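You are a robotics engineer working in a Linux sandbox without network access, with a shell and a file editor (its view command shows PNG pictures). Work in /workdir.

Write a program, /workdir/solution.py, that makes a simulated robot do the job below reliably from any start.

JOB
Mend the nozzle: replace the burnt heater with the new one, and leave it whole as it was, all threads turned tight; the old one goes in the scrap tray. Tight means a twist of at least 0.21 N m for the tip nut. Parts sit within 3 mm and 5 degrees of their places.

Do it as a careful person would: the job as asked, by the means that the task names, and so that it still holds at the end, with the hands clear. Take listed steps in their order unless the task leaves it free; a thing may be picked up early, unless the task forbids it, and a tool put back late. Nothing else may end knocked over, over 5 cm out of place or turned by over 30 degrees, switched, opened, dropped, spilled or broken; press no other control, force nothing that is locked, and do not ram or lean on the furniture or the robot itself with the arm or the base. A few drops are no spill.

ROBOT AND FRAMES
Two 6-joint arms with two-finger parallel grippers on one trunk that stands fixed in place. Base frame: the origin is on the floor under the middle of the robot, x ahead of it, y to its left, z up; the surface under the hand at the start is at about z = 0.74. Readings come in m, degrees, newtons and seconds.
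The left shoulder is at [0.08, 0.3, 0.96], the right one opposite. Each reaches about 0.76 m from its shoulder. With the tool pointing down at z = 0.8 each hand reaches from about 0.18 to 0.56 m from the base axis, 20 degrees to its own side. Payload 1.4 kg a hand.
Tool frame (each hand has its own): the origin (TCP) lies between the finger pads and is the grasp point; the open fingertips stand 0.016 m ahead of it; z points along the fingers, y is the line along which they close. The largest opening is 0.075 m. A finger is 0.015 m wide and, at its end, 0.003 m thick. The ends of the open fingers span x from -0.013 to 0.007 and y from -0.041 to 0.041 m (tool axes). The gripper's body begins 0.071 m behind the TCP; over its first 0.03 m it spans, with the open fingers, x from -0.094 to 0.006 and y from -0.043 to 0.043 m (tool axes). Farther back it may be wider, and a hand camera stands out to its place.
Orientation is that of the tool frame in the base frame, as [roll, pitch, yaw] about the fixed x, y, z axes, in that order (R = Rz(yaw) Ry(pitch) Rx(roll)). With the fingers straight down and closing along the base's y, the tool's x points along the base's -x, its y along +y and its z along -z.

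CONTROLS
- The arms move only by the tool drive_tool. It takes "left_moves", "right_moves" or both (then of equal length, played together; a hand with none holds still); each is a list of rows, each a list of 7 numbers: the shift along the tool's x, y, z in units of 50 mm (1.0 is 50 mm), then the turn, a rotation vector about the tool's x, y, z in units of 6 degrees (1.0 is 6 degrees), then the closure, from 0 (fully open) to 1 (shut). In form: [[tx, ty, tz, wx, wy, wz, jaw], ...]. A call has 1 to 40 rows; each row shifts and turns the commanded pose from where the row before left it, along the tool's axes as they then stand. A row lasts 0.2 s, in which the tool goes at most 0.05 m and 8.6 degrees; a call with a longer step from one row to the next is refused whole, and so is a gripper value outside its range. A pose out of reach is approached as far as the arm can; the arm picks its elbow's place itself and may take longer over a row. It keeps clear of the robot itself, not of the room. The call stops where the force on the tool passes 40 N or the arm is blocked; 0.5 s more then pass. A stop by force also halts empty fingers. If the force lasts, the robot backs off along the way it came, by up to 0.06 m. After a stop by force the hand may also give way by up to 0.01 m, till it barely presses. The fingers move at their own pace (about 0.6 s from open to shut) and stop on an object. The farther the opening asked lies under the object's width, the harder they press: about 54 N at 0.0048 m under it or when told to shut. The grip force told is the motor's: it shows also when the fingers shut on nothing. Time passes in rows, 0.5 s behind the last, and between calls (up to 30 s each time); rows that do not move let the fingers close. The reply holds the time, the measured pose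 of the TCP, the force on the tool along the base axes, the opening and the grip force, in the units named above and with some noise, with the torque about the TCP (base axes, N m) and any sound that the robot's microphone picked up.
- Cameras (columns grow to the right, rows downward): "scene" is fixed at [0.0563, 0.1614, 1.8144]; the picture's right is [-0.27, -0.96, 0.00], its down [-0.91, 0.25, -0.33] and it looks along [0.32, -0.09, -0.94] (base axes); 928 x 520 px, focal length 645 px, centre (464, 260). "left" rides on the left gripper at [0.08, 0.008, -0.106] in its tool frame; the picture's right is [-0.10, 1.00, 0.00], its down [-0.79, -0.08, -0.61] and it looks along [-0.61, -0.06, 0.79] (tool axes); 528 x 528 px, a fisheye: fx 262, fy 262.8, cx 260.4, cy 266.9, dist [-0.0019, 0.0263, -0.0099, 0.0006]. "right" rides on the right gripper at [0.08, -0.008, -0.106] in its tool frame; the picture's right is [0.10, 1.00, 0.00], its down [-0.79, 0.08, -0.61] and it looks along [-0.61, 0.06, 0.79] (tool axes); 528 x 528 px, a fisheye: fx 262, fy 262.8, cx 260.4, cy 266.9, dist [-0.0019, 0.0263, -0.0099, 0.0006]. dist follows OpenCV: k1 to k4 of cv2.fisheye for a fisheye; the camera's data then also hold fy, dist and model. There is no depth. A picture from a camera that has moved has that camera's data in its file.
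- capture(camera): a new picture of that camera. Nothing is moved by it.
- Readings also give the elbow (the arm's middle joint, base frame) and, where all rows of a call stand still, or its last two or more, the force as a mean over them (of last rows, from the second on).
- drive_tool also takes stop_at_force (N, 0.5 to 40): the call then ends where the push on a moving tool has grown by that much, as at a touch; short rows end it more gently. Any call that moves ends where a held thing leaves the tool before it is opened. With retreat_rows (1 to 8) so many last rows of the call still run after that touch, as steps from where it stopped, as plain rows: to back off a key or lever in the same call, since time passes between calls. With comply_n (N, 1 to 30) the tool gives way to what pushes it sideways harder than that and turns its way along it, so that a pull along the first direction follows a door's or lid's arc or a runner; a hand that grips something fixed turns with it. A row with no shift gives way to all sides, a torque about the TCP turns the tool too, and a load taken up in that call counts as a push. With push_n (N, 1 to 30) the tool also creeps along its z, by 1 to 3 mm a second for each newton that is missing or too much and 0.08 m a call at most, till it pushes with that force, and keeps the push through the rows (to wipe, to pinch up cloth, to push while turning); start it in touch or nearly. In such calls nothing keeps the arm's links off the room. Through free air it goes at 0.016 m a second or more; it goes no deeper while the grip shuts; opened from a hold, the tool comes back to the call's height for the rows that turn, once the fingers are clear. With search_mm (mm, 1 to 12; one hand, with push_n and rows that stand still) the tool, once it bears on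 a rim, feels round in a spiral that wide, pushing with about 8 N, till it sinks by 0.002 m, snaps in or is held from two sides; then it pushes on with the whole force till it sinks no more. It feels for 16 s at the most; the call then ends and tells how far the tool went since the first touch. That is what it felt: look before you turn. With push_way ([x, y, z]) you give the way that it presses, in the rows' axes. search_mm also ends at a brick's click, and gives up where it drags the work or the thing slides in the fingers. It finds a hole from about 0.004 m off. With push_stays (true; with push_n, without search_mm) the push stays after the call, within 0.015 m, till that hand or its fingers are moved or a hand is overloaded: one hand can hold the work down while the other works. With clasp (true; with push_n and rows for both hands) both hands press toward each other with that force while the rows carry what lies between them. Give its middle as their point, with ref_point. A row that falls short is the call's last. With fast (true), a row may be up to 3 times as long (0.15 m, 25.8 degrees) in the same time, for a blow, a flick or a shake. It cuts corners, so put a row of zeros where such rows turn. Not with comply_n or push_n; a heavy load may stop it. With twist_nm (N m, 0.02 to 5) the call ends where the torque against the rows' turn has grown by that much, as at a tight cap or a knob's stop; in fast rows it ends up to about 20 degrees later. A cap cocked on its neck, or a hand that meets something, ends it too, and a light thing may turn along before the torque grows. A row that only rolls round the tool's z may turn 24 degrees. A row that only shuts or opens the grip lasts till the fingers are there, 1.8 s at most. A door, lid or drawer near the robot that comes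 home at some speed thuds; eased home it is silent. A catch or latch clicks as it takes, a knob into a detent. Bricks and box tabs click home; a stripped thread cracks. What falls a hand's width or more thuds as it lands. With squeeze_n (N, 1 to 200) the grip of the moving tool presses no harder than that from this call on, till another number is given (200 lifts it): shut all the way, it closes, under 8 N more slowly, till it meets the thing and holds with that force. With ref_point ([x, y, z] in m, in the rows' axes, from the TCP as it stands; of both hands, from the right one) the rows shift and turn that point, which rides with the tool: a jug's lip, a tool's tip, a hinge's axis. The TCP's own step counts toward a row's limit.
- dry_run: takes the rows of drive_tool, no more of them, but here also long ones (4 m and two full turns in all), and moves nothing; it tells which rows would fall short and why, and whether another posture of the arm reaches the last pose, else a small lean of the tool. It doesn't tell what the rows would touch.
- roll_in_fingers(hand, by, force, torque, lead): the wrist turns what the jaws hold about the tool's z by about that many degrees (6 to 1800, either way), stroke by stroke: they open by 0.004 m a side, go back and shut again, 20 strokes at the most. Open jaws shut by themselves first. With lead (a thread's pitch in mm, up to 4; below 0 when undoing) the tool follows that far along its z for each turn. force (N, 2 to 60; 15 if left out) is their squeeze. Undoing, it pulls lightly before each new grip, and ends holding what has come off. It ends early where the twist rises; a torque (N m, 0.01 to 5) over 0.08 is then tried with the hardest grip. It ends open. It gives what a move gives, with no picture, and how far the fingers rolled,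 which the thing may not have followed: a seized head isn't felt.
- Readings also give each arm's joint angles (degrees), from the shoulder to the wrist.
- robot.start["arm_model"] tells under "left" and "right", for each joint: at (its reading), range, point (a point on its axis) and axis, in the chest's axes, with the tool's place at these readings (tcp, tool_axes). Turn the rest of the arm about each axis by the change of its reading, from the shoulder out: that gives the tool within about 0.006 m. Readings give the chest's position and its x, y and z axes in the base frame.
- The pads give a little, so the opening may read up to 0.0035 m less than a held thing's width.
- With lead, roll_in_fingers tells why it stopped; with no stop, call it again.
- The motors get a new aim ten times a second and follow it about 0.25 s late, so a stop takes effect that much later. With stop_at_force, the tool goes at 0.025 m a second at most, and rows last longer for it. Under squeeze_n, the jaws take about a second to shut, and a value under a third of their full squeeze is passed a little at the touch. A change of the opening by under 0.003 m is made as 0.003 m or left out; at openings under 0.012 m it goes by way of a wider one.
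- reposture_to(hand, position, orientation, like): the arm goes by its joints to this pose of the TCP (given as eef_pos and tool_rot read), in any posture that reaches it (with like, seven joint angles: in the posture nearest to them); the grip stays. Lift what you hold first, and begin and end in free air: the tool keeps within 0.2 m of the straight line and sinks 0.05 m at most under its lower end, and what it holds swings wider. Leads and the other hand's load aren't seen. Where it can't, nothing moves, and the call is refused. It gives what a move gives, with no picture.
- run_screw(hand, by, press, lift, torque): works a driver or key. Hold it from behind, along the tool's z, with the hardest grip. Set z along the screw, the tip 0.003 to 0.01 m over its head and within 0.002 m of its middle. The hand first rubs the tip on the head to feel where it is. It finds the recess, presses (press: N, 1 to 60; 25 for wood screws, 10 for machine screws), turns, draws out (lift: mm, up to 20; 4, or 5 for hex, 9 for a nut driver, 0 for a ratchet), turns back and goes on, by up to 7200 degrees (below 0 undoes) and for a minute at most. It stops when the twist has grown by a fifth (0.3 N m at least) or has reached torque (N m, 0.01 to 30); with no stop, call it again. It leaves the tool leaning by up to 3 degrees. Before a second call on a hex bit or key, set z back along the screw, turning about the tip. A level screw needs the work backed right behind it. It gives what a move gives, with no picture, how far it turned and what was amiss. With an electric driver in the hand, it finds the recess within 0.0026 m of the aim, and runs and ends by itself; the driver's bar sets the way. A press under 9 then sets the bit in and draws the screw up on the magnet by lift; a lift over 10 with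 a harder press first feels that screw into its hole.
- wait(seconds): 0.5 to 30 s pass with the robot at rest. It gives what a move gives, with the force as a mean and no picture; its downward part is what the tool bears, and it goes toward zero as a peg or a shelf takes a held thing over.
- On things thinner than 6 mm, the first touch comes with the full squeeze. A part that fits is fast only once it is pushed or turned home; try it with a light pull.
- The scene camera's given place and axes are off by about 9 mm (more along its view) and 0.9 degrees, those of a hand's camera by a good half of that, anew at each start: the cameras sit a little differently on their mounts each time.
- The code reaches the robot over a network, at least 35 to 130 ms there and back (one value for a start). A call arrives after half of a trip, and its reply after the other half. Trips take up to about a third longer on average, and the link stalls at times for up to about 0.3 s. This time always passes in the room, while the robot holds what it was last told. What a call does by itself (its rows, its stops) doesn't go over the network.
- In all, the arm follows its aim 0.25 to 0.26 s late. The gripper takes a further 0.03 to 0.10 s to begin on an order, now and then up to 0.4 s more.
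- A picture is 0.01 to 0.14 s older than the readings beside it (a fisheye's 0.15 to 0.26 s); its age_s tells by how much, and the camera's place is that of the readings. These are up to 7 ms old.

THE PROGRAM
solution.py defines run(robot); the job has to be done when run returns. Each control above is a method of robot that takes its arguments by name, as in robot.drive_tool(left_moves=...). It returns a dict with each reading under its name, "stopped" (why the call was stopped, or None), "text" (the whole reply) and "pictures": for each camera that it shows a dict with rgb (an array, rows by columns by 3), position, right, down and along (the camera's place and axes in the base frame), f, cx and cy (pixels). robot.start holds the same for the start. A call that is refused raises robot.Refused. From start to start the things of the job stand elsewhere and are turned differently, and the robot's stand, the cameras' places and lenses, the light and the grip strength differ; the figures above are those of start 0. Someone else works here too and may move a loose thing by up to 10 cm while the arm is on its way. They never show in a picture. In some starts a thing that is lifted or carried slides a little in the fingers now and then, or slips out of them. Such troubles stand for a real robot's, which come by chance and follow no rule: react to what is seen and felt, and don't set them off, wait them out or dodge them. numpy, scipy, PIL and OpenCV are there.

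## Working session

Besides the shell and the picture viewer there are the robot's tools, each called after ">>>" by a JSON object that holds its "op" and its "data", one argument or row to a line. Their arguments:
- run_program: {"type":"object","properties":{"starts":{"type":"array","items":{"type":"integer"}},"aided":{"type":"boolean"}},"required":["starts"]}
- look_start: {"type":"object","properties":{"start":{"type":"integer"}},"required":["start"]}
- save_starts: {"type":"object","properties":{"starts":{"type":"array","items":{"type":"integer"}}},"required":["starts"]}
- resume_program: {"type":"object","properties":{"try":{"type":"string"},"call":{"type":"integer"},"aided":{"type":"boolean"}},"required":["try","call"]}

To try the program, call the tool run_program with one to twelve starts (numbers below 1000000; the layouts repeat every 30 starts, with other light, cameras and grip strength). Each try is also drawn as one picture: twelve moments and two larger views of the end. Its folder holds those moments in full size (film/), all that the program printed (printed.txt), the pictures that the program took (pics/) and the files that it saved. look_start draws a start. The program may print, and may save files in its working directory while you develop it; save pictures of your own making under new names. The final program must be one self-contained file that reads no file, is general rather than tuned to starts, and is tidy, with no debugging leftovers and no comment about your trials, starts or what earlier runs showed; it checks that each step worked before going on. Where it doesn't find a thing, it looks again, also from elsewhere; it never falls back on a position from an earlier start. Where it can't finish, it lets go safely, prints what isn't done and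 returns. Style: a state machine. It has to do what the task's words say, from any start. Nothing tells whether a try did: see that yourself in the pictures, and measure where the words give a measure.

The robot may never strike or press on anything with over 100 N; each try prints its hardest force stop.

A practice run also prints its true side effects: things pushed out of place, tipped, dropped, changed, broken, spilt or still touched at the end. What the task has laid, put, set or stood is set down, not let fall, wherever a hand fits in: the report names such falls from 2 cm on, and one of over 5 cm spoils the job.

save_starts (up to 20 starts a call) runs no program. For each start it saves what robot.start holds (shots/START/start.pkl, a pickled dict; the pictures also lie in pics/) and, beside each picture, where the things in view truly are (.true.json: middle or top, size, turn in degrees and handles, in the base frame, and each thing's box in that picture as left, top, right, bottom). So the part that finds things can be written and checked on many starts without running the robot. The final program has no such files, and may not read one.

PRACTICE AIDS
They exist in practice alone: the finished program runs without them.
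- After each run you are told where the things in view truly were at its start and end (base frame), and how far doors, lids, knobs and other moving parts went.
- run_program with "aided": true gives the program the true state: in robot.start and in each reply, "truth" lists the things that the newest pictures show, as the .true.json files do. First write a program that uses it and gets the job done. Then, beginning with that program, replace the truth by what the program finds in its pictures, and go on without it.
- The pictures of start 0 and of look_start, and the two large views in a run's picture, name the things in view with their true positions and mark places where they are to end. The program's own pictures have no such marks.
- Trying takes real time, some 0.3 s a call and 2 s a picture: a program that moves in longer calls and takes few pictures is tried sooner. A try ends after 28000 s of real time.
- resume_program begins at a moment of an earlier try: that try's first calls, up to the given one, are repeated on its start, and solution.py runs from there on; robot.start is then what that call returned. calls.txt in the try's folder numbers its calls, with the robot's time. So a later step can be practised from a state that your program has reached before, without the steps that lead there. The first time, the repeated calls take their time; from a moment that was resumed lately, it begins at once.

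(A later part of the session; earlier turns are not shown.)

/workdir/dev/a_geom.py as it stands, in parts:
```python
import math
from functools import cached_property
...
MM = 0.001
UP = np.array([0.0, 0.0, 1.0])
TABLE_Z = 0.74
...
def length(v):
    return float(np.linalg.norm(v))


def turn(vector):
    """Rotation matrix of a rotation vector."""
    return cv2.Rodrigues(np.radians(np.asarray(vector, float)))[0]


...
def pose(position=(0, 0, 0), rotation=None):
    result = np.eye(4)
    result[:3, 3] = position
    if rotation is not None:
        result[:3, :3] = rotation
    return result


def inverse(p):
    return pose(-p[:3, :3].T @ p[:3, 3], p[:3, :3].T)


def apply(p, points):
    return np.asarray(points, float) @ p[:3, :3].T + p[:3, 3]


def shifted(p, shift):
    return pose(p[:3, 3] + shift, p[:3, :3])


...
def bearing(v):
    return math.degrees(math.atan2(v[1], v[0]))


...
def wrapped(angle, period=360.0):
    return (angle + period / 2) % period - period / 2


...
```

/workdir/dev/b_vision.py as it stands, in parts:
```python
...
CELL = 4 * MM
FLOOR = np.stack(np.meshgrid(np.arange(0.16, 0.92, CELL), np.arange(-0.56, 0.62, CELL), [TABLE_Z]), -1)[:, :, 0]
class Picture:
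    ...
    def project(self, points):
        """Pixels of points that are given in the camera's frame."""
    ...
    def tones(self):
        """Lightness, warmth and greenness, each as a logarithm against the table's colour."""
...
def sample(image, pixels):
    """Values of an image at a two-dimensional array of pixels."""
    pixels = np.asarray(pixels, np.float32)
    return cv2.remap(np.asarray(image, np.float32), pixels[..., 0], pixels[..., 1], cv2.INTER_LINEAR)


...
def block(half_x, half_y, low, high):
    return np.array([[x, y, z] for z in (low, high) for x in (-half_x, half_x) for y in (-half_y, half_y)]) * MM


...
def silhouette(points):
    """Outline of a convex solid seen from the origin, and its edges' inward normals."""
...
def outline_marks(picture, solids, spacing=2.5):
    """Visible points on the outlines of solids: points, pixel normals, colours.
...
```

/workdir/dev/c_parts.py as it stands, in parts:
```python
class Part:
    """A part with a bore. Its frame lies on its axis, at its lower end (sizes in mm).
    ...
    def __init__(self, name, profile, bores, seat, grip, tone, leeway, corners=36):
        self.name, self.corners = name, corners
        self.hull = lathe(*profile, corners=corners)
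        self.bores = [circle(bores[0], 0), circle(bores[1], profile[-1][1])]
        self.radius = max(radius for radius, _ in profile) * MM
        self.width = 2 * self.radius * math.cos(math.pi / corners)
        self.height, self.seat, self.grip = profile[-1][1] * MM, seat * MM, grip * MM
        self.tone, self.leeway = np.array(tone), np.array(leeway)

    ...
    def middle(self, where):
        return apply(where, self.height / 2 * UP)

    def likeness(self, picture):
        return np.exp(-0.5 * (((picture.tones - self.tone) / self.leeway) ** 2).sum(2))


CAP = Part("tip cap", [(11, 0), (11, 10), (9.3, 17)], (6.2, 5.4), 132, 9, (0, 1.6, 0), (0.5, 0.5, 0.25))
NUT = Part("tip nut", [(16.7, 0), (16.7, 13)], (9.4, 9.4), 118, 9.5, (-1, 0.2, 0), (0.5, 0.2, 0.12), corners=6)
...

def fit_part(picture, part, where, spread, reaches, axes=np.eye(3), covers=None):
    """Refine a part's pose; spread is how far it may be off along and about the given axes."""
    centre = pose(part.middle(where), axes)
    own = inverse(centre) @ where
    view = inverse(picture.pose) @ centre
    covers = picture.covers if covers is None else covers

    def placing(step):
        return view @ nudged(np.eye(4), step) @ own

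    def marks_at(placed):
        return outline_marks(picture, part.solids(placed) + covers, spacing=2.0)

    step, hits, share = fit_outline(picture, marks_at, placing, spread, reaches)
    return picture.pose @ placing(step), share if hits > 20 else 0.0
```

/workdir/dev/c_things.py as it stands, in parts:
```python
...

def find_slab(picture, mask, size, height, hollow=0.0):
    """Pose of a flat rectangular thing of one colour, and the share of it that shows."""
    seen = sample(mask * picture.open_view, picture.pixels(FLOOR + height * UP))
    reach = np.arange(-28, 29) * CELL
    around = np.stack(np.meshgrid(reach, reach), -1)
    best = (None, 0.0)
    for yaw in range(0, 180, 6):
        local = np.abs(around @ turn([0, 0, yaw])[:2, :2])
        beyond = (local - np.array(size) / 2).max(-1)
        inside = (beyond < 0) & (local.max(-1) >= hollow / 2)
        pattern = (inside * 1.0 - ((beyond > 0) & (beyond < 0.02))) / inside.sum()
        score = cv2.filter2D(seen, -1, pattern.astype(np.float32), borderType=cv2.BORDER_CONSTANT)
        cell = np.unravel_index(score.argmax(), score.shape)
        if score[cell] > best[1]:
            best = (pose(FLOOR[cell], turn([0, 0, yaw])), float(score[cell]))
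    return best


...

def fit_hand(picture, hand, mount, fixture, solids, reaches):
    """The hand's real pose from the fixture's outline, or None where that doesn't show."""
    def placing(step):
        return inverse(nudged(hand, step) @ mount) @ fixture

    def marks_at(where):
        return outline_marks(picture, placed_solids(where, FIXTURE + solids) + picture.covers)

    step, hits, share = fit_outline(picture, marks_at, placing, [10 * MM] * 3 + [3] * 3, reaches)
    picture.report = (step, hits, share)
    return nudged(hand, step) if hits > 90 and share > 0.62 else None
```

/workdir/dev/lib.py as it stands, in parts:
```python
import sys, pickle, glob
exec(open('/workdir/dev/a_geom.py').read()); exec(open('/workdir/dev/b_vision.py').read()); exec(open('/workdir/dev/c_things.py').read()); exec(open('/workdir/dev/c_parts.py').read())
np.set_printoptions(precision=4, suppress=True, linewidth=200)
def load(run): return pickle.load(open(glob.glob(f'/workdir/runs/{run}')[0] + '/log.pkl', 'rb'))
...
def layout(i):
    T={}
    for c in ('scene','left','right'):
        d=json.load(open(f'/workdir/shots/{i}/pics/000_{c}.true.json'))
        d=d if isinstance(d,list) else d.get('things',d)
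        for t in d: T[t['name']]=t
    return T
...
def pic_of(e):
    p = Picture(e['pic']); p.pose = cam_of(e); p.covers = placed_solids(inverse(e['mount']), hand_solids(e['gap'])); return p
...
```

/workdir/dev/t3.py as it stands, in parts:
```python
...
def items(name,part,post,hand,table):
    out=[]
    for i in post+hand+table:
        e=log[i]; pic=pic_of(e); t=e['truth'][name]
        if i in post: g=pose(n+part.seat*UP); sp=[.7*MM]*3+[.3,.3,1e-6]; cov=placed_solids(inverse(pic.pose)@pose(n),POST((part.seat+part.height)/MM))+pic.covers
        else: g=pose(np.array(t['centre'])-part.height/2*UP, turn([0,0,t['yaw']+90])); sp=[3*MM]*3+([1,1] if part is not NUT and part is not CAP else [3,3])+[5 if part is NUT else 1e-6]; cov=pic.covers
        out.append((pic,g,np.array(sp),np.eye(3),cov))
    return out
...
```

```bash
cd /workdir/dev; python3 - <<'EOF'
s=open('c_parts.py').read()
i=s.index('CAP = Part'); j=s.index('def fit_part')
s=s[:i]+'''    def rests(self, fallen):
        """The ways it can rest on the table with its middle over the origin."""
        spins = (0, 15, 30, 45) if self.corners == 6 else (0,)
        turns = [(turn([0, 0, spin]), self.height / 2) for spin in spins]
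        if fallen:
            turns += [] if self.reversible else [(turn([180, 0, 0]), self.height / 2)]
            turns += [(turn([0, 0, yaw]) @ turn([0, 90, 0]) @ turn([0, 0, 30]), self.width / 2)
                      for yaw in range(0, 180 if self.reversible else 360, 15)]
        return [pose(level * UP - axes[:, 2] * self.height / 2, axes) for axes, level in turns]


def barrel(radius, height, chamfer):
    return [(radius - chamfer, 0), (radius, chamfer), (radius, height - chamfer), (radius - chamfer, height)]


CAP = Part("tip cap", [(10.3, 0), (11, 0.7), (11, 8.6), (9.3, 17)], (6.2, 6.1), 132, 9, (0, 1.6, 0), (0.5, 0.5, 0.25))
NUT = Part("tip nut", barrel(16.7, 13, 0.4), (9.4, 9.4), 118, 9.5, (-1, 0.2, 0), (0.5, 0.2, 0.12), corners=6)
RING = Part("insulating ring", barrel(18.5, 10, 0.3), (11.3, 11.3), 108, 8.5, (0.6, 0.4, 0), (0.35, 0.2, 0.12))
TUBE = Part("shield tube", barrel(18.45, 50, 0.4), (16, 11.4), 58, 36, (0, 0.1, 0), (0.9, 0.25, 0.15))
OLD_HEATER = Part("burnt heater", barrel(15, 55, 0.8), (11.3, 11.3), 50, 41, (-1, 0.7, 0), (0.5, 0.3, 0.12))
NEW_HEATER = Part("new heater", barrel(15, 55, 0.8), (11.3, 11.3), 50, 41, (-0.3, 1.1, 0.2), (0.6, 0.35, 0.15))


'''+s[j:]
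s=s.replace("        self.tone, self.leeway","        self.reversible = bores[0] == bores[1]\n        self.tone, self.leeway")
s=s.replace("(self.leeway) ** 2).sum(2))\n\n\n","(self.leeway) ** 2).sum(2))\n\n").replace("self.leeway) ** 2).sum(2))\n\n\n","self.leeway) ** 2).sum(2))\n\n")
s+='''def match_part(picture, part, likeness, where, shifts):
    """How well outline and colour of a part match the picture, for each shift of a pose."""
    view = inverse(picture.pose)
    solids = part.solids(view @ where)
    points, normals, _ = outline_marks(picture, solids)
    if len(points) < 20:
        return np.zeros(len(shifts))
    every = max(1, len(points) // 50)
    points, (across, down) = points[::every], normals[::every].T
    body = silhouette(solids[0][0])[0]
    body = 0.75 * body[::max(1, len(body) // 10)] + 0.25 * part.middle(view @ where)
    shifts = (shifts @ view[:3, :3].T)[:, None]
    grain = sample(picture.grain, picture.project(points + shifts))
    outline = (grain[..., 0] * (across ** 2 - down ** 2) + grain[..., 1] * 2 * across * down).mean(1)
    return outline * (0.3 + 0.7 * np.sqrt(sample(likeness, picture.project(body + shifts)).mean(1)))


def search_part(picture, part, around, radius, fallen=False, floor=TABLE_Z):
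    """Poses in which the part may rest on the table near a point, with their scores, the best first."""
    likeness = part.likeness(picture)
    tile = np.arange(-0.024, 0.025, 0.002)
    shifts = np.stack(np.meshgrid(tile, tile, [0]), -1).reshape(-1, 3)
    count = math.ceil(radius / 0.05 - 0.5)
    found = []
    for step in itertools.product(range(-count, count + 1), repeat=2):
        centre = np.r_[around[:2] + 0.05 * np.array(step), floor]
        pixels = picture.pixels(centre + shifts + part.height / 2 * UP)[None]
        promise = sample(likeness, pixels) * sample(picture.open_view, pixels)
        if 0.05 * length(step) > radius + 0.025 or promise.max() < 0.3:
            continue
        for rest in part.rests(fallen):
            scores = match_part(picture, part, likeness, shifted(rest, centre), shifts)
            found.append((scores.max(), shifted(rest, centre + shifts[scores.argmax()])))
    found.sort(key=lambda item: -item[0])
    refined = []
    for _, where in found[:5]:
        spin = 8 if part.corners == 6 or where[2, 2] ** 2 < 0.5 else 0
        where, share = fit_part(picture, part, where, [4 * MM, 4 * MM, 2.5 * MM, 0.8, 0.8, spin], (4, 3, 2, 2))
        refined.append((share * match_part(picture, part, likeness, where, np.zeros((1, 3)))[0], where))
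    return sorted(refined, key=lambda item: -item[0])


'''
open('c_parts.py','w').write(s)
EOF
sed -i 's/^import math$/import itertools\nimport math/' a_geom.py
cat >> lib.py <<'EOF'
def to_world(e, t):
    N=e['N']; tn=[v['centre'] for k,v in e['truth'].items() if k in('shield tube','tip cap')][0]
    R=turn([0,0,wrapped(bearing(N[:3,0]),180)])
    return R@(np.array(t)-[tn[0],tn[1],.74])+N[:3,3]
def tone_at(pic, part, where):
    view=inverse(pic.pose); body=silhouette(apply(view@where,part.hull))[0]; body=.75*body+.25*part.middle(view@where)
    t=sample(pic.tones,pic.project(body)[None])[0]; return np.median(t,0).round(2), t.std(0).round(2)
EOF
cat > t2.py <<'EOF'
from lib import *
import time
for s in (1,2,3,8,10,14,22,25):
    log=load(f'013_start{s}'); T=layout(s); out=[]
    for e in log[:5]:
        pic=pic_of(e); t=to_world(e,T['new heater']['centre']); t0=time.time()
        r=search_part(pic,NEW_HEATER,np.array([.46,.05,0]),.45)
        good=[x for x in r if length((x[1][:3,3]-t)[:2])<.015]; bad=[x for x in r if length((x[1][:3,3]-t)[:2])>.03]
        out.append(f"{good[0][0] if good else 0:.2f}/{bad[0][0] if bad else 0:.2f}"+(f"{((good[0][1][:3,3]-t)[:2]*1e3).round()}" if good else ''))
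        if good: tn=tone_at(pic,NEW_HEATER,good[0][1])
    print(s,*out,tn,f'{time.time()-t0:.1f}s')
log=load('010_start0')
for part in (CAP,NUT,RING,TUBE,OLD_HEATER):
    out=[]
    for i in (4,19,29,38,39,48,49,50):
        e=log[i]; pic=pic_of(e); t=np.array(e['truth'].get(part.name,{'centre':[0,0,1]})['centre'])
        if t[2]>.77: continue
        r=search_part(pic,part,t,.12)
        good=[x for x in r if length((x[1][:3,3]-t)[:2])<.015]; bad=[x for x in r if length((x[1][:3,3]-t)[:2])>.03]
        out.append(f"{i}:{good[0][0] if good else 0:.2f}/{bad[0][0] if bad else 0:.2f}")
        if good and good[0][0]>.3: tn=tone_at(pic,part,good[0][1])
    print(part.name,*out,tn)
EOF
python3 t2.py
```

```text
1 0.36/0.00[ 3. -0.] 0.54/0.03[ 2. -0.] 0.12/0.00[5. 4.] 0.45/0.00[0. 1.] 0.46/0.08[ 1. -1.] (array([-0.93,  0.96,  0.16], dtype=float32), array([0.64, 0.26, 0.08], dtype=float32)) 0.2s
2 0.25/0.00[-3.  4.] 0.43/0.00[-2.  2.] 0.39/0.08[-0.  0.] 0.46/0.06[0. 0.] 0.53/0.09[-1.  0.] (array([-1.01,  0.96,  0.2 ], dtype=float32), array([0.58, 0.16, 0.09], dtype=float32)) 0.2s
3 0.00/0.00 0.47/0.10[-2.  1.] 0.55/0.13[ 0. -0.] 0.00/0.09[-1.  3.] 0.51/0.09[-0.  0.] (array([-0.95,  0.96,  0.18], dtype=float32), array([0.67, 0.16, 0.1 ], dtype=float32)) 0.2s
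8 0.51/0.00[ 0. -0.] 0.48/0.00[0. 0.] 0.49/0.06[0. 1.] 0.42/0.11[-0. -0.] 0.57/0.11[-1.  1.] (array([-0.8 ,  1.  ,  0.19], dtype=float32), array([0.41, 0.31, 0.07], dtype=float32)) 0.2s
10 0.43/0.00[-0.  0.] 0.45/0.00[ 0. -0.] 0.52/0.12[ 1. -1.] 0.08/0.10[ 0. -2.] 0.51/0.08[ 0. -1.] (array([-0.91,  1.  ,  0.18], dtype=float32), array([0.71, 0.27, 0.07], dtype=float32)) 0.2s
14 0.53/0.00[-1.  1.] 0.46/0.10[-1. -0.] 0.44/0.10[-1. -0.] 0.46/0.11[-1. -0.] 0.56/0.12[-1. -1.] (array([-0.85,  0.99,  0.23], dtype=float32), array([0.59, 0.22, 0.06], dtype=float32)) 0.2s
22 0.35/0.13[ 0. -1.] 0.30/0.13[ 1. -1.] 0.41/0.10[-0.  1.] 0.26/0.09[ 1. -2.] 0.31/0.08[ 2. -2.] (array([-1.07,  1.14,  0.29], dtype=float32), array([0.53, 0.34, 0.19], dtype=float32)) 0.2s
25 0.34/0.00[-1. -0.] 0.35/0.04[ 1. -0.] 0.46/0.05[2. 0.] 0.52/0.04[ 2. -1.] 0.33/0.12[ 1. -0.] (array([-0.78,  1.04,  0.16], dtype=float32), array([0.62, 0.29, 0.07], dtype=float32)) 0.2s
tip cap 4:0.60/0.00 19:0.68/0.00 29:0.49/0.00 38:0.58/0.00 39:0.60/0.00 48:0.00/0.00 49:0.00/0.00 50:0.00/0.00 (array([-0.58,  2.07,  0.19], dtype=float32), array([0.22, 0.18, 0.04], dtype=float32))
tip nut 19:0.74/0.13 29:0.66/0.00 38:0.76/0.16 39:0.70/0.15 48:0.76/0.11 49:0.71/0.11 50:0.00/0.14 (array([-1.25,  0.14, -0.05], dtype=float32), array([0.08, 0.03, 0.02], dtype=float32))
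insulating ring 29:0.88/0.00 38:0.70/0.00 39:0.73/0.21 48:0.89/0.06 49:0.88/0.06 50:0.64/0.00 (array([0.73, 0.25, 0.02], dtype=float32), array([0.02, 0.  , 0.  ], dtype=float32))
shield tube 39:0.60/0.07 48:0.39/0.05 49:0.37/0.17 50:0.00/0.14 (array([-0.34, -0.03, -0.01], dtype=float32), array([0.56, 0.14, 0.01], dtype=float32))
burnt heater 49:0.66/0.00 50:0.00/0.07 (array([-1.46,  0.48, -0.04], dtype=float32), array([0.43, 0.12, 0.04], dtype=float32))
```

```bash
cd /workdir/dev; python3 - <<'EOF'
s=open('c_parts.py').read()
i=s.index('CAP = Part'); j=s.index('def fit_part')
s=s[:i]+'''CAP = Part("tip cap", [(10.3, 0), (11, 0.7), (11, 8.6), (9.3, 17)], (6.2, 6.1), 132, 13,
           (-0.5, 2.0, 0.2), (0.6, 0.5, 0.2))
NUT = Part("tip nut", barrel(16.7, 13, 0.4), (9.4, 9.4), 118, 12.5, (-1.2, 0.15, 0), (0.5, 0.2, 0.12), corners=6)
RING = Part("insulating ring", barrel(18.5, 10, 0.3), (11.3, 11.3), 108, 12.5, (0.6, 0.25, 0), (0.35, 0.2, 0.12))
TUBE = Part("shield tube", barrel(18.45, 50, 0.4), (16, 11.4), 58, 35, (-0.2, 0.05, 0), (0.9, 0.25, 0.15))
OLD_HEATER = Part("burnt heater", barrel(15, 55, 0.8), (11.3, 11.3), 50, 41, (-1.3, 0.5, 0), (0.5, 0.25, 0.12))
NEW_HEATER = Part("new heater", barrel(15, 55, 0.8), (11.3, 11.3), 50, 41, (-0.7, 1.0, 0.2), (0.7, 0.35, 0.13))


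'''+s[j:]
open('c_parts.py','w').write(s)
s=open('c_things.py').read()
i=s.index('def find_slab'); j=s.index('def fit_hand')
s=s[:i]+'''TRAY = block(65, 50, 0, 28)
TRAY_FLOOR = 4 * MM
LEAFLET = np.vstack([block(97, 210, 0, 1), block(1, 210, 264, 265)])


def on_floor(picture, mask, height=0.0):
    """A picture's mask as it falls on the table's grid."""
    return sample(mask * picture.open_view, picture.pixels(FLOOR + height * UP))


def find_slab(cells, size, hollow=0.0):
    """Pose of the rectangle that best fits marked cells of the table, and a score up to 1."""
    count = round(length(size) / 2 / CELL) + 6
    reach = np.arange(-count, count + 1) * CELL
    around = np.stack(np.meshgrid(reach, reach), -1)
    best = (None, 0.0)
    for yaw in range(-90, 90, 4):
        local = np.abs(around @ turn([0, 0, yaw])[:2, :2])
        beyond = (local - np.array(size) / 2).max(-1)
        inside = (beyond < 0) & (local.max(-1) >= hollow / 2)
        pattern = (inside * 1.0 - ((beyond > 0) & (beyond < 0.02))) / inside.sum()
        score = cv2.filter2D(np.float32(cells), -1, np.float32(pattern), borderType=cv2.BORDER_CONSTANT)
        cell = np.unravel_index(score.argmax(), score.shape)
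        if score[cell] > best[1]:
            best = (pose(FLOOR[cell], turn([0, 0, yaw])), float(score[cell]))
    return best


def find_plate(picture):
    _, warmth, green = picture.tones.transpose(2, 0, 1)
    return find_slab(on_floor(picture, (green > 0.25) & (warmth < 0.5), 0.01), (0.09, 0.15), hollow=0.072)


def find_tray(picture):
    _, warmth, green = picture.tones.transpose(2, 0, 1)
    return find_slab(on_floor(picture, (green < -0.15) & (warmth > 0.6), 0.016), (0.13, 0.1))


def bare_table(picture):
    """The cells that a picture shows, and those of them that are bare table."""
    light, warmth, green = picture.tones.transpose(2, 0, 1)
    plain = (light > -0.6) & (light < 0.42) & (np.abs(warmth) < 0.14) & (np.abs(green) < 0.08)
    plain &= np.linalg.norm(picture.grain, axis=2) < 0.4
    return on_floor(picture, 1.0) > 0.9, on_floor(picture, plain) > 0.5


def find_leaflet(pictures):
    """The leaflet stands where some picture shows paper and none shows the table."""
    paper = np.any([on_floor(picture, picture.tones[..., 0] > 0.35) > 0.5 for picture in pictures], 0)
    paper = cv2.morphologyEx(np.uint8(paper), cv2.MORPH_CLOSE, np.ones((15, 15), np.uint8))
    bare = np.any([bare_table(picture)[1] for picture in pictures], 0)
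    return find_slab(np.where(bare, -1.0, paper), (0.194, 0.42))


'''+s[j:]
open('c_things.py','w').write(s)
EOF
cat > t2.py <<'EOF'
from lib import *
import time
ims=[]
for s in (1,2,3,8,10,14,22,25):
    log=load(f'013_start{s}'); T=layout(s); pics=[pic_of(e) for e in log[:5]]
    w,sc=find_leaflet(pics); tl=[e['truth']['leaflet'] for e in log if 'leaflet' in e['truth']][0]
    t=to_world(log[1],tl['centre']); print(s,f'{sc:.2f}',((w[:3,3]-t)[:2]*1e3).round(), round(bearing(w[:3,0])-wrapped(bearing(log[1]['N'][:3,0]),180)-tl['yaw']-90), [ (round(find_tray(p)[1],2), ((find_tray(p)[0][:3,3]-to_world(log[1],T['scrap tray']['centre']))[:2]*1e3).round()) for p in pics[1:4] if find_tray(p)[0] is not None])
    m=np.zeros(FLOOR.shape[:2]+(3,),np.uint8)
    bare=np.any([bare_table(p)[1] for p in pics],0); last=np.zeros_like(bare)
    for p in pics:
        sh,b=bare_table(p); last=np.where(sh,b,last)
    m[bare]=(90,90,90); m[last]=(200,200,200)
    c=((apply(w,block(97,210,0,0)[[0,1,3,2]])[:,:2]-FLOOR[0,0,:2])/CELL).astype(np.int32); cv2.polylines(m,[c],True,(255,0,0))
    ims.append(cv2.resize(m[::-1],None,fx=1.5,fy=1.5,interpolation=0))
tile(ims,4)
EOF
python3 t2.py
```

```text
1 0.91 [-6. 19.] 1 [(0.78, array([  4., -16.])), (0.67, array([8., 8.])), (0.8, array([  0., -20.]))]
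2 0.89 [-12.  13.] -1 [(0.73, array([  6., -17.])), (0.47, array([ 6., 27.])), (0.78, array([  2., -21.]))]
3 0.92 [ -9. -15.] 0 [(0.74, array([  7., -18.])), (0.37, array([11., 30.])), (0.78, array([  7., -22.]))]
8 0.86 [92. 41.] 6 [(0.72, array([-22.,  -2.])), (0.75, array([14.,  2.])), (0.73, array([  6., -18.]))]
10 0.87 [  34. -175.] 75 [(0.74, array([  7., -15.])), (0.08, array([31., 13.])), (0.78, array([  7., -27.]))]
14 0.92 [-2. 11.] -2 [(0.74, array([  6., -17.])), (0.37, array([14., 15.])), (0.8, array([ 2., 15.]))]
22 0.91 [ -1. -12.] 1 [(0.62, array([-10.,   4.])), (0.77, array([10.,  0.])), (0.73, array([ 10., -20.]))]
25 0.89 [33. 44.] 11 [(0.71, array([-10.,   5.])), (0.7, array([ 2., 21.])), (0.79, array([  2., -19.]))]
```

View /workdir/pics/a.png

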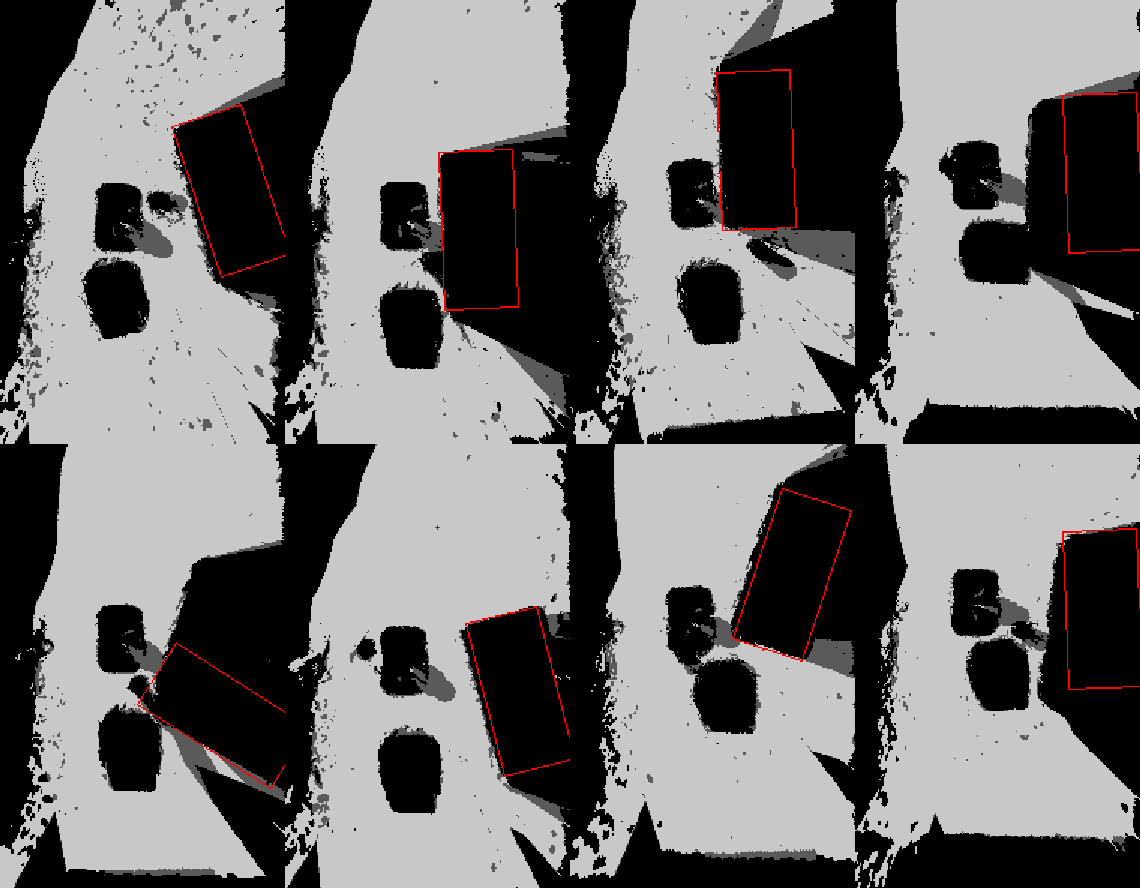

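```bash
cd /workdir; ls dev runs; cat dev/mk.sh; cat dev/a_geom.py
```

```text
dev:
a_geom.py
b_vision.py
b_vision0.py
ba0.py
ba1.pkl
ba1.py
ba2.py
ba3.py
ba4.py
ba5.py
ba6.py
c_arm0.py
c_parts.py
c_things.py
d_arm.py
e1.py
e2.py
e3.py
e4.py
e5.py
e6.py
e7.py
e8.py
e9.py
fing.pkl
fing.py
fing2.pkl
fing2.py
fit0.py
kin0.py
lib.py
lib0.py
mk.sh
t1.py
t2.py
t3.py
view.py
vis0.py
x_dev.py

runs:
003_start0
004_start0
004_start1
004_start20
004_start25
005_start0
005_start20
006_start0
007_start0
008_start0
009_start0
010_start0
011_start0
012_start0
013_start1
013_start10
013_start14
013_start2
013_start22
013_start25
013_start3
013_start8
cd /workdir/dev; cat "$@" > ../solution.py; python3 -m py_compile ../solution.py && date
import itertools
import math
from functools import cached_property

import cv2
import numpy as np
from scipy.spatial.transform import Rotation

# ---------------------------------------------------------------------------
# Geometry helpers. Lengths are in metres, angles in degrees, poses are 4 x 4.
# ---------------------------------------------------------------------------
MM = 0.001
UP = np.array([0.0, 0.0, 1.0])
TABLE_Z = 0.74


def unit(v):
    v = np.asarray(v, float)
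    return v / (np.linalg.norm(v, axis=-1, keepdims=True) + 1e-12)


def length(v):
    return float(np.linalg.norm(v))


def turn(vector):
    """Rotation matrix of a rotation vector."""
    return cv2.Rodrigues(np.radians(np.asarray(vector, float)))[0]


def turn_of(matrix):
    return Rotation.from_matrix(matrix).as_rotvec(degrees=True)


def pose(position=(0, 0, 0), rotation=None):
    result = np.eye(4)
    result[:3, 3] = position
    if rotation is not None:
        result[:3, :3] = rotation
    return result


def inverse(p):
    return pose(-p[:3, :3].T @ p[:3, 3], p[:3, :3].T)


def apply(p, points):
    return np.asarray(points, float) @ p[:3, :3].T + p[:3, 3]


def shifted(p, shift):
    return pose(p[:3, 3] + shift, p[:3, :3])


def raised(p, height):
    return shifted(p, height * UP)


def nudged(p, step):
    """Shift a pose by step[:3] and turn it about its own origin by step[3:]."""
    return pose(p[:3, 3] + step[:3], turn(step[3:]) @ p[:3, :3])


def difference(a, b):
    """The step that nudges b onto a."""
    return np.r_[a[:3, 3] - b[:3, 3], turn_of(a[:3, :3] @ b[:3, :3].T)]


def hand_axes(heading, tilt):
    """Fingers down and leaning by tilt toward the heading, jaws level."""
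    return turn([0, 0, heading]) @ turn([0, -tilt, 0]) @ np.diag([-1.0, 1.0, -1.0])


def bearing(v):
    return math.degrees(math.atan2(v[1], v[0]))


def direction(heading):
    return np.array([math.cos(math.radians(heading)), math.sin(math.radians(heading)), 0.0])


def angle_between(a, b):
    return math.degrees(math.acos(np.clip(unit(a) @ unit(b), -1, 1)))


def wrapped(angle, period=360.0):
    return (angle + period / 2) % period - period / 2


# ---------------------------------------------------------------------------
# Kinematics, with the errors that lie between the readings and the real hand
# ---------------------------------------------------------------------------
JOINTS = [0, 1, 3, 4, 5, 6]


class Chain:
    """The arm as its readings describe it."""

    def __init__(self, start, side):
        model = start["arm_model"][side]
        chest = np.array(start["chest position"], float)
        chest = np.round(chest, 3)
        self.rest = np.array(model["at"], float)[JOINTS]
        self.limits = np.array(model["range"], float)[JOINTS]
        self.points = np.array(model["point"], float)[JOINTS] + chest
        self.axes = unit(np.array(model["axis"], float)[JOINTS])
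        axes = Rotation.from_matrix(np.array(model["tool_axes"]).T).as_matrix()
        self.tool = pose(np.array(model["tcp"]) + chest, axes)

    def frames(self, q):
        """Tool pose, and each joint's axis and a point on it."""
        rotation, shift = np.eye(3), np.zeros(3)
        axes, points = np.empty((6, 3)), np.empty((6, 3))
        for j in range(6):
            axes[j] = rotation @ self.axes[j]
            points[j] = rotation @ self.points[j] + shift
            rotation = rotation @ turn(self.axes[j] * (q[j] - self.rest[j]))
            shift = points[j] - rotation @ self.points[j]
        return pose(shift, rotation) @ self.tool, axes, points

    def forward(self, q):
        return self.frames(q)[0]

    def jacobian(self, q):
        """Step of the tool (m, degrees) for a degree of each joint."""
        tool, axes, points = self.frames(q)
        return tool, np.vstack([np.radians(np.cross(axes, tool[:3, 3] - points).T), axes.T])

    def solve(self, goal, q=None):
        """Joint angles for a tool pose, and whether they reach it."""
        q = self.rest.copy() if q is None else np.array(q, float)
        weight = np.array([200.0] * 3 + [1.0] * 3)
        for _ in range(40):
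            tool, jac = self.jacobian(q)
            error = difference(goal, tool) * weight
            if np.abs(error).max() < 2e-3:
                return q, True
            jac = jac * weight[:, None]
            step = np.linalg.solve(jac.T @ jac + 1e-4 * np.eye(6), jac.T @ error)
            q = q + step * min(1.0, 20.0 / np.abs(step).max())
            q[2] = max(q[2], 18.0)
        return q, False

    def room(self, q):
        """Degrees left to the nearest joint limit or to a stretched elbow."""
        return min((q - self.limits[:, 0]).min(), (self.limits[:, 1] - q).min(), (q[2] - 30.0) / 2)

    def weight_torques(self, q):
        tool, axes, points = self.frames(q)
        centres = np.array([(points[1] + points[2]) / 2, (points[2] + points[3]) / 2,
                            (points[3] + points[4]) / 2, points[5], apply(tool, [-0.035, 0, -0.09])])
        weights = -9.81 * np.array([1.4, 1.0, 0.45, 0.4, 0.7])
        torques = np.zeros(6)
        for j in range(1, 5):
            lever = weights[j - 1:] @ (centres[j - 1:] - points[j])
            torques[j] = axes[j, 0] * lever[1] - axes[j, 1] * lever[0]
        return torques


class Calibration:
    """Joint offsets, sag and a shift, fitted to hand poses seen by the camera."""

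    PRIOR = np.r_[np.zeros(9), 0.07, 0.2, 0.5, 1.3]
    SPREAD = np.r_[3, 0.8, 0.8, 3, 2, 2, 20, 20, 10, 0.03, 0.12, 0.15, 0.25]
    NOISE = np.array([1.2 * MM] * 3 + [0.2] * 3)
    PLAY = -0.16

    def __init__(self, chain):
        self.chain = chain
        self.values = self.PRIOR.copy()
        self.sightings = []
        self.trim = np.zeros(6)

    def real_joints(self, q, side):
        sag = np.r_[0, self.values[9:], 0] * self.chain.weight_torques(q)
        return q + self.values[:6] + sag + np.r_[self.PLAY * side, np.zeros(5)]

    def modelled(self, q, side):
        return shifted(self.chain.forward(self.real_joints(q, side)), self.values[6:9] * MM)

    def forward(self, q, side):
        """Real tool pose; side tells which way the first joint last moved."""
        return nudged(self.modelled(q, side), self.trim)

    def solve(self, goal, q, side=0.0):
        """The readings at which the real tool is at the goal."""
        goal = shifted(nudged(goal, -self.trim), -self.values[6:9] * MM)
        real, reached = self.chain.solve(goal, self.real_joints(q, side))
        for _ in range(3):
            q = q + real - self.real_joints(q, side)
        return q, reached

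    def learn(self, q, side, seen):
        self.sightings = [s for s in self.sightings if np.abs(s[0] - q).max() > 4][-24:]
        self.sightings.append((q.copy(), side, seen))
        for _ in range(2):
            rows = [np.diag(1 / self.SPREAD)]
            errors = [(self.PRIOR - self.values) / self.SPREAD]
            for joints, way, where in self.sightings:
                jac = self.chain.jacobian(self.real_joints(joints, way))[1]
                sag = (jac * self.chain.weight_torques(joints))[:, 1:5]
                rows.append(np.hstack([jac, np.eye(6)[:, :3] * MM, sag]) / self.NOISE[:, None])
                errors.append(difference(where, self.modelled(joints, way)) / self.NOISE)
            self.values = self.values + np.linalg.lstsq(np.vstack(rows), np.concatenate(errors), rcond=None)[0]
        self.trim = difference(seen, self.modelled(q, side))
```

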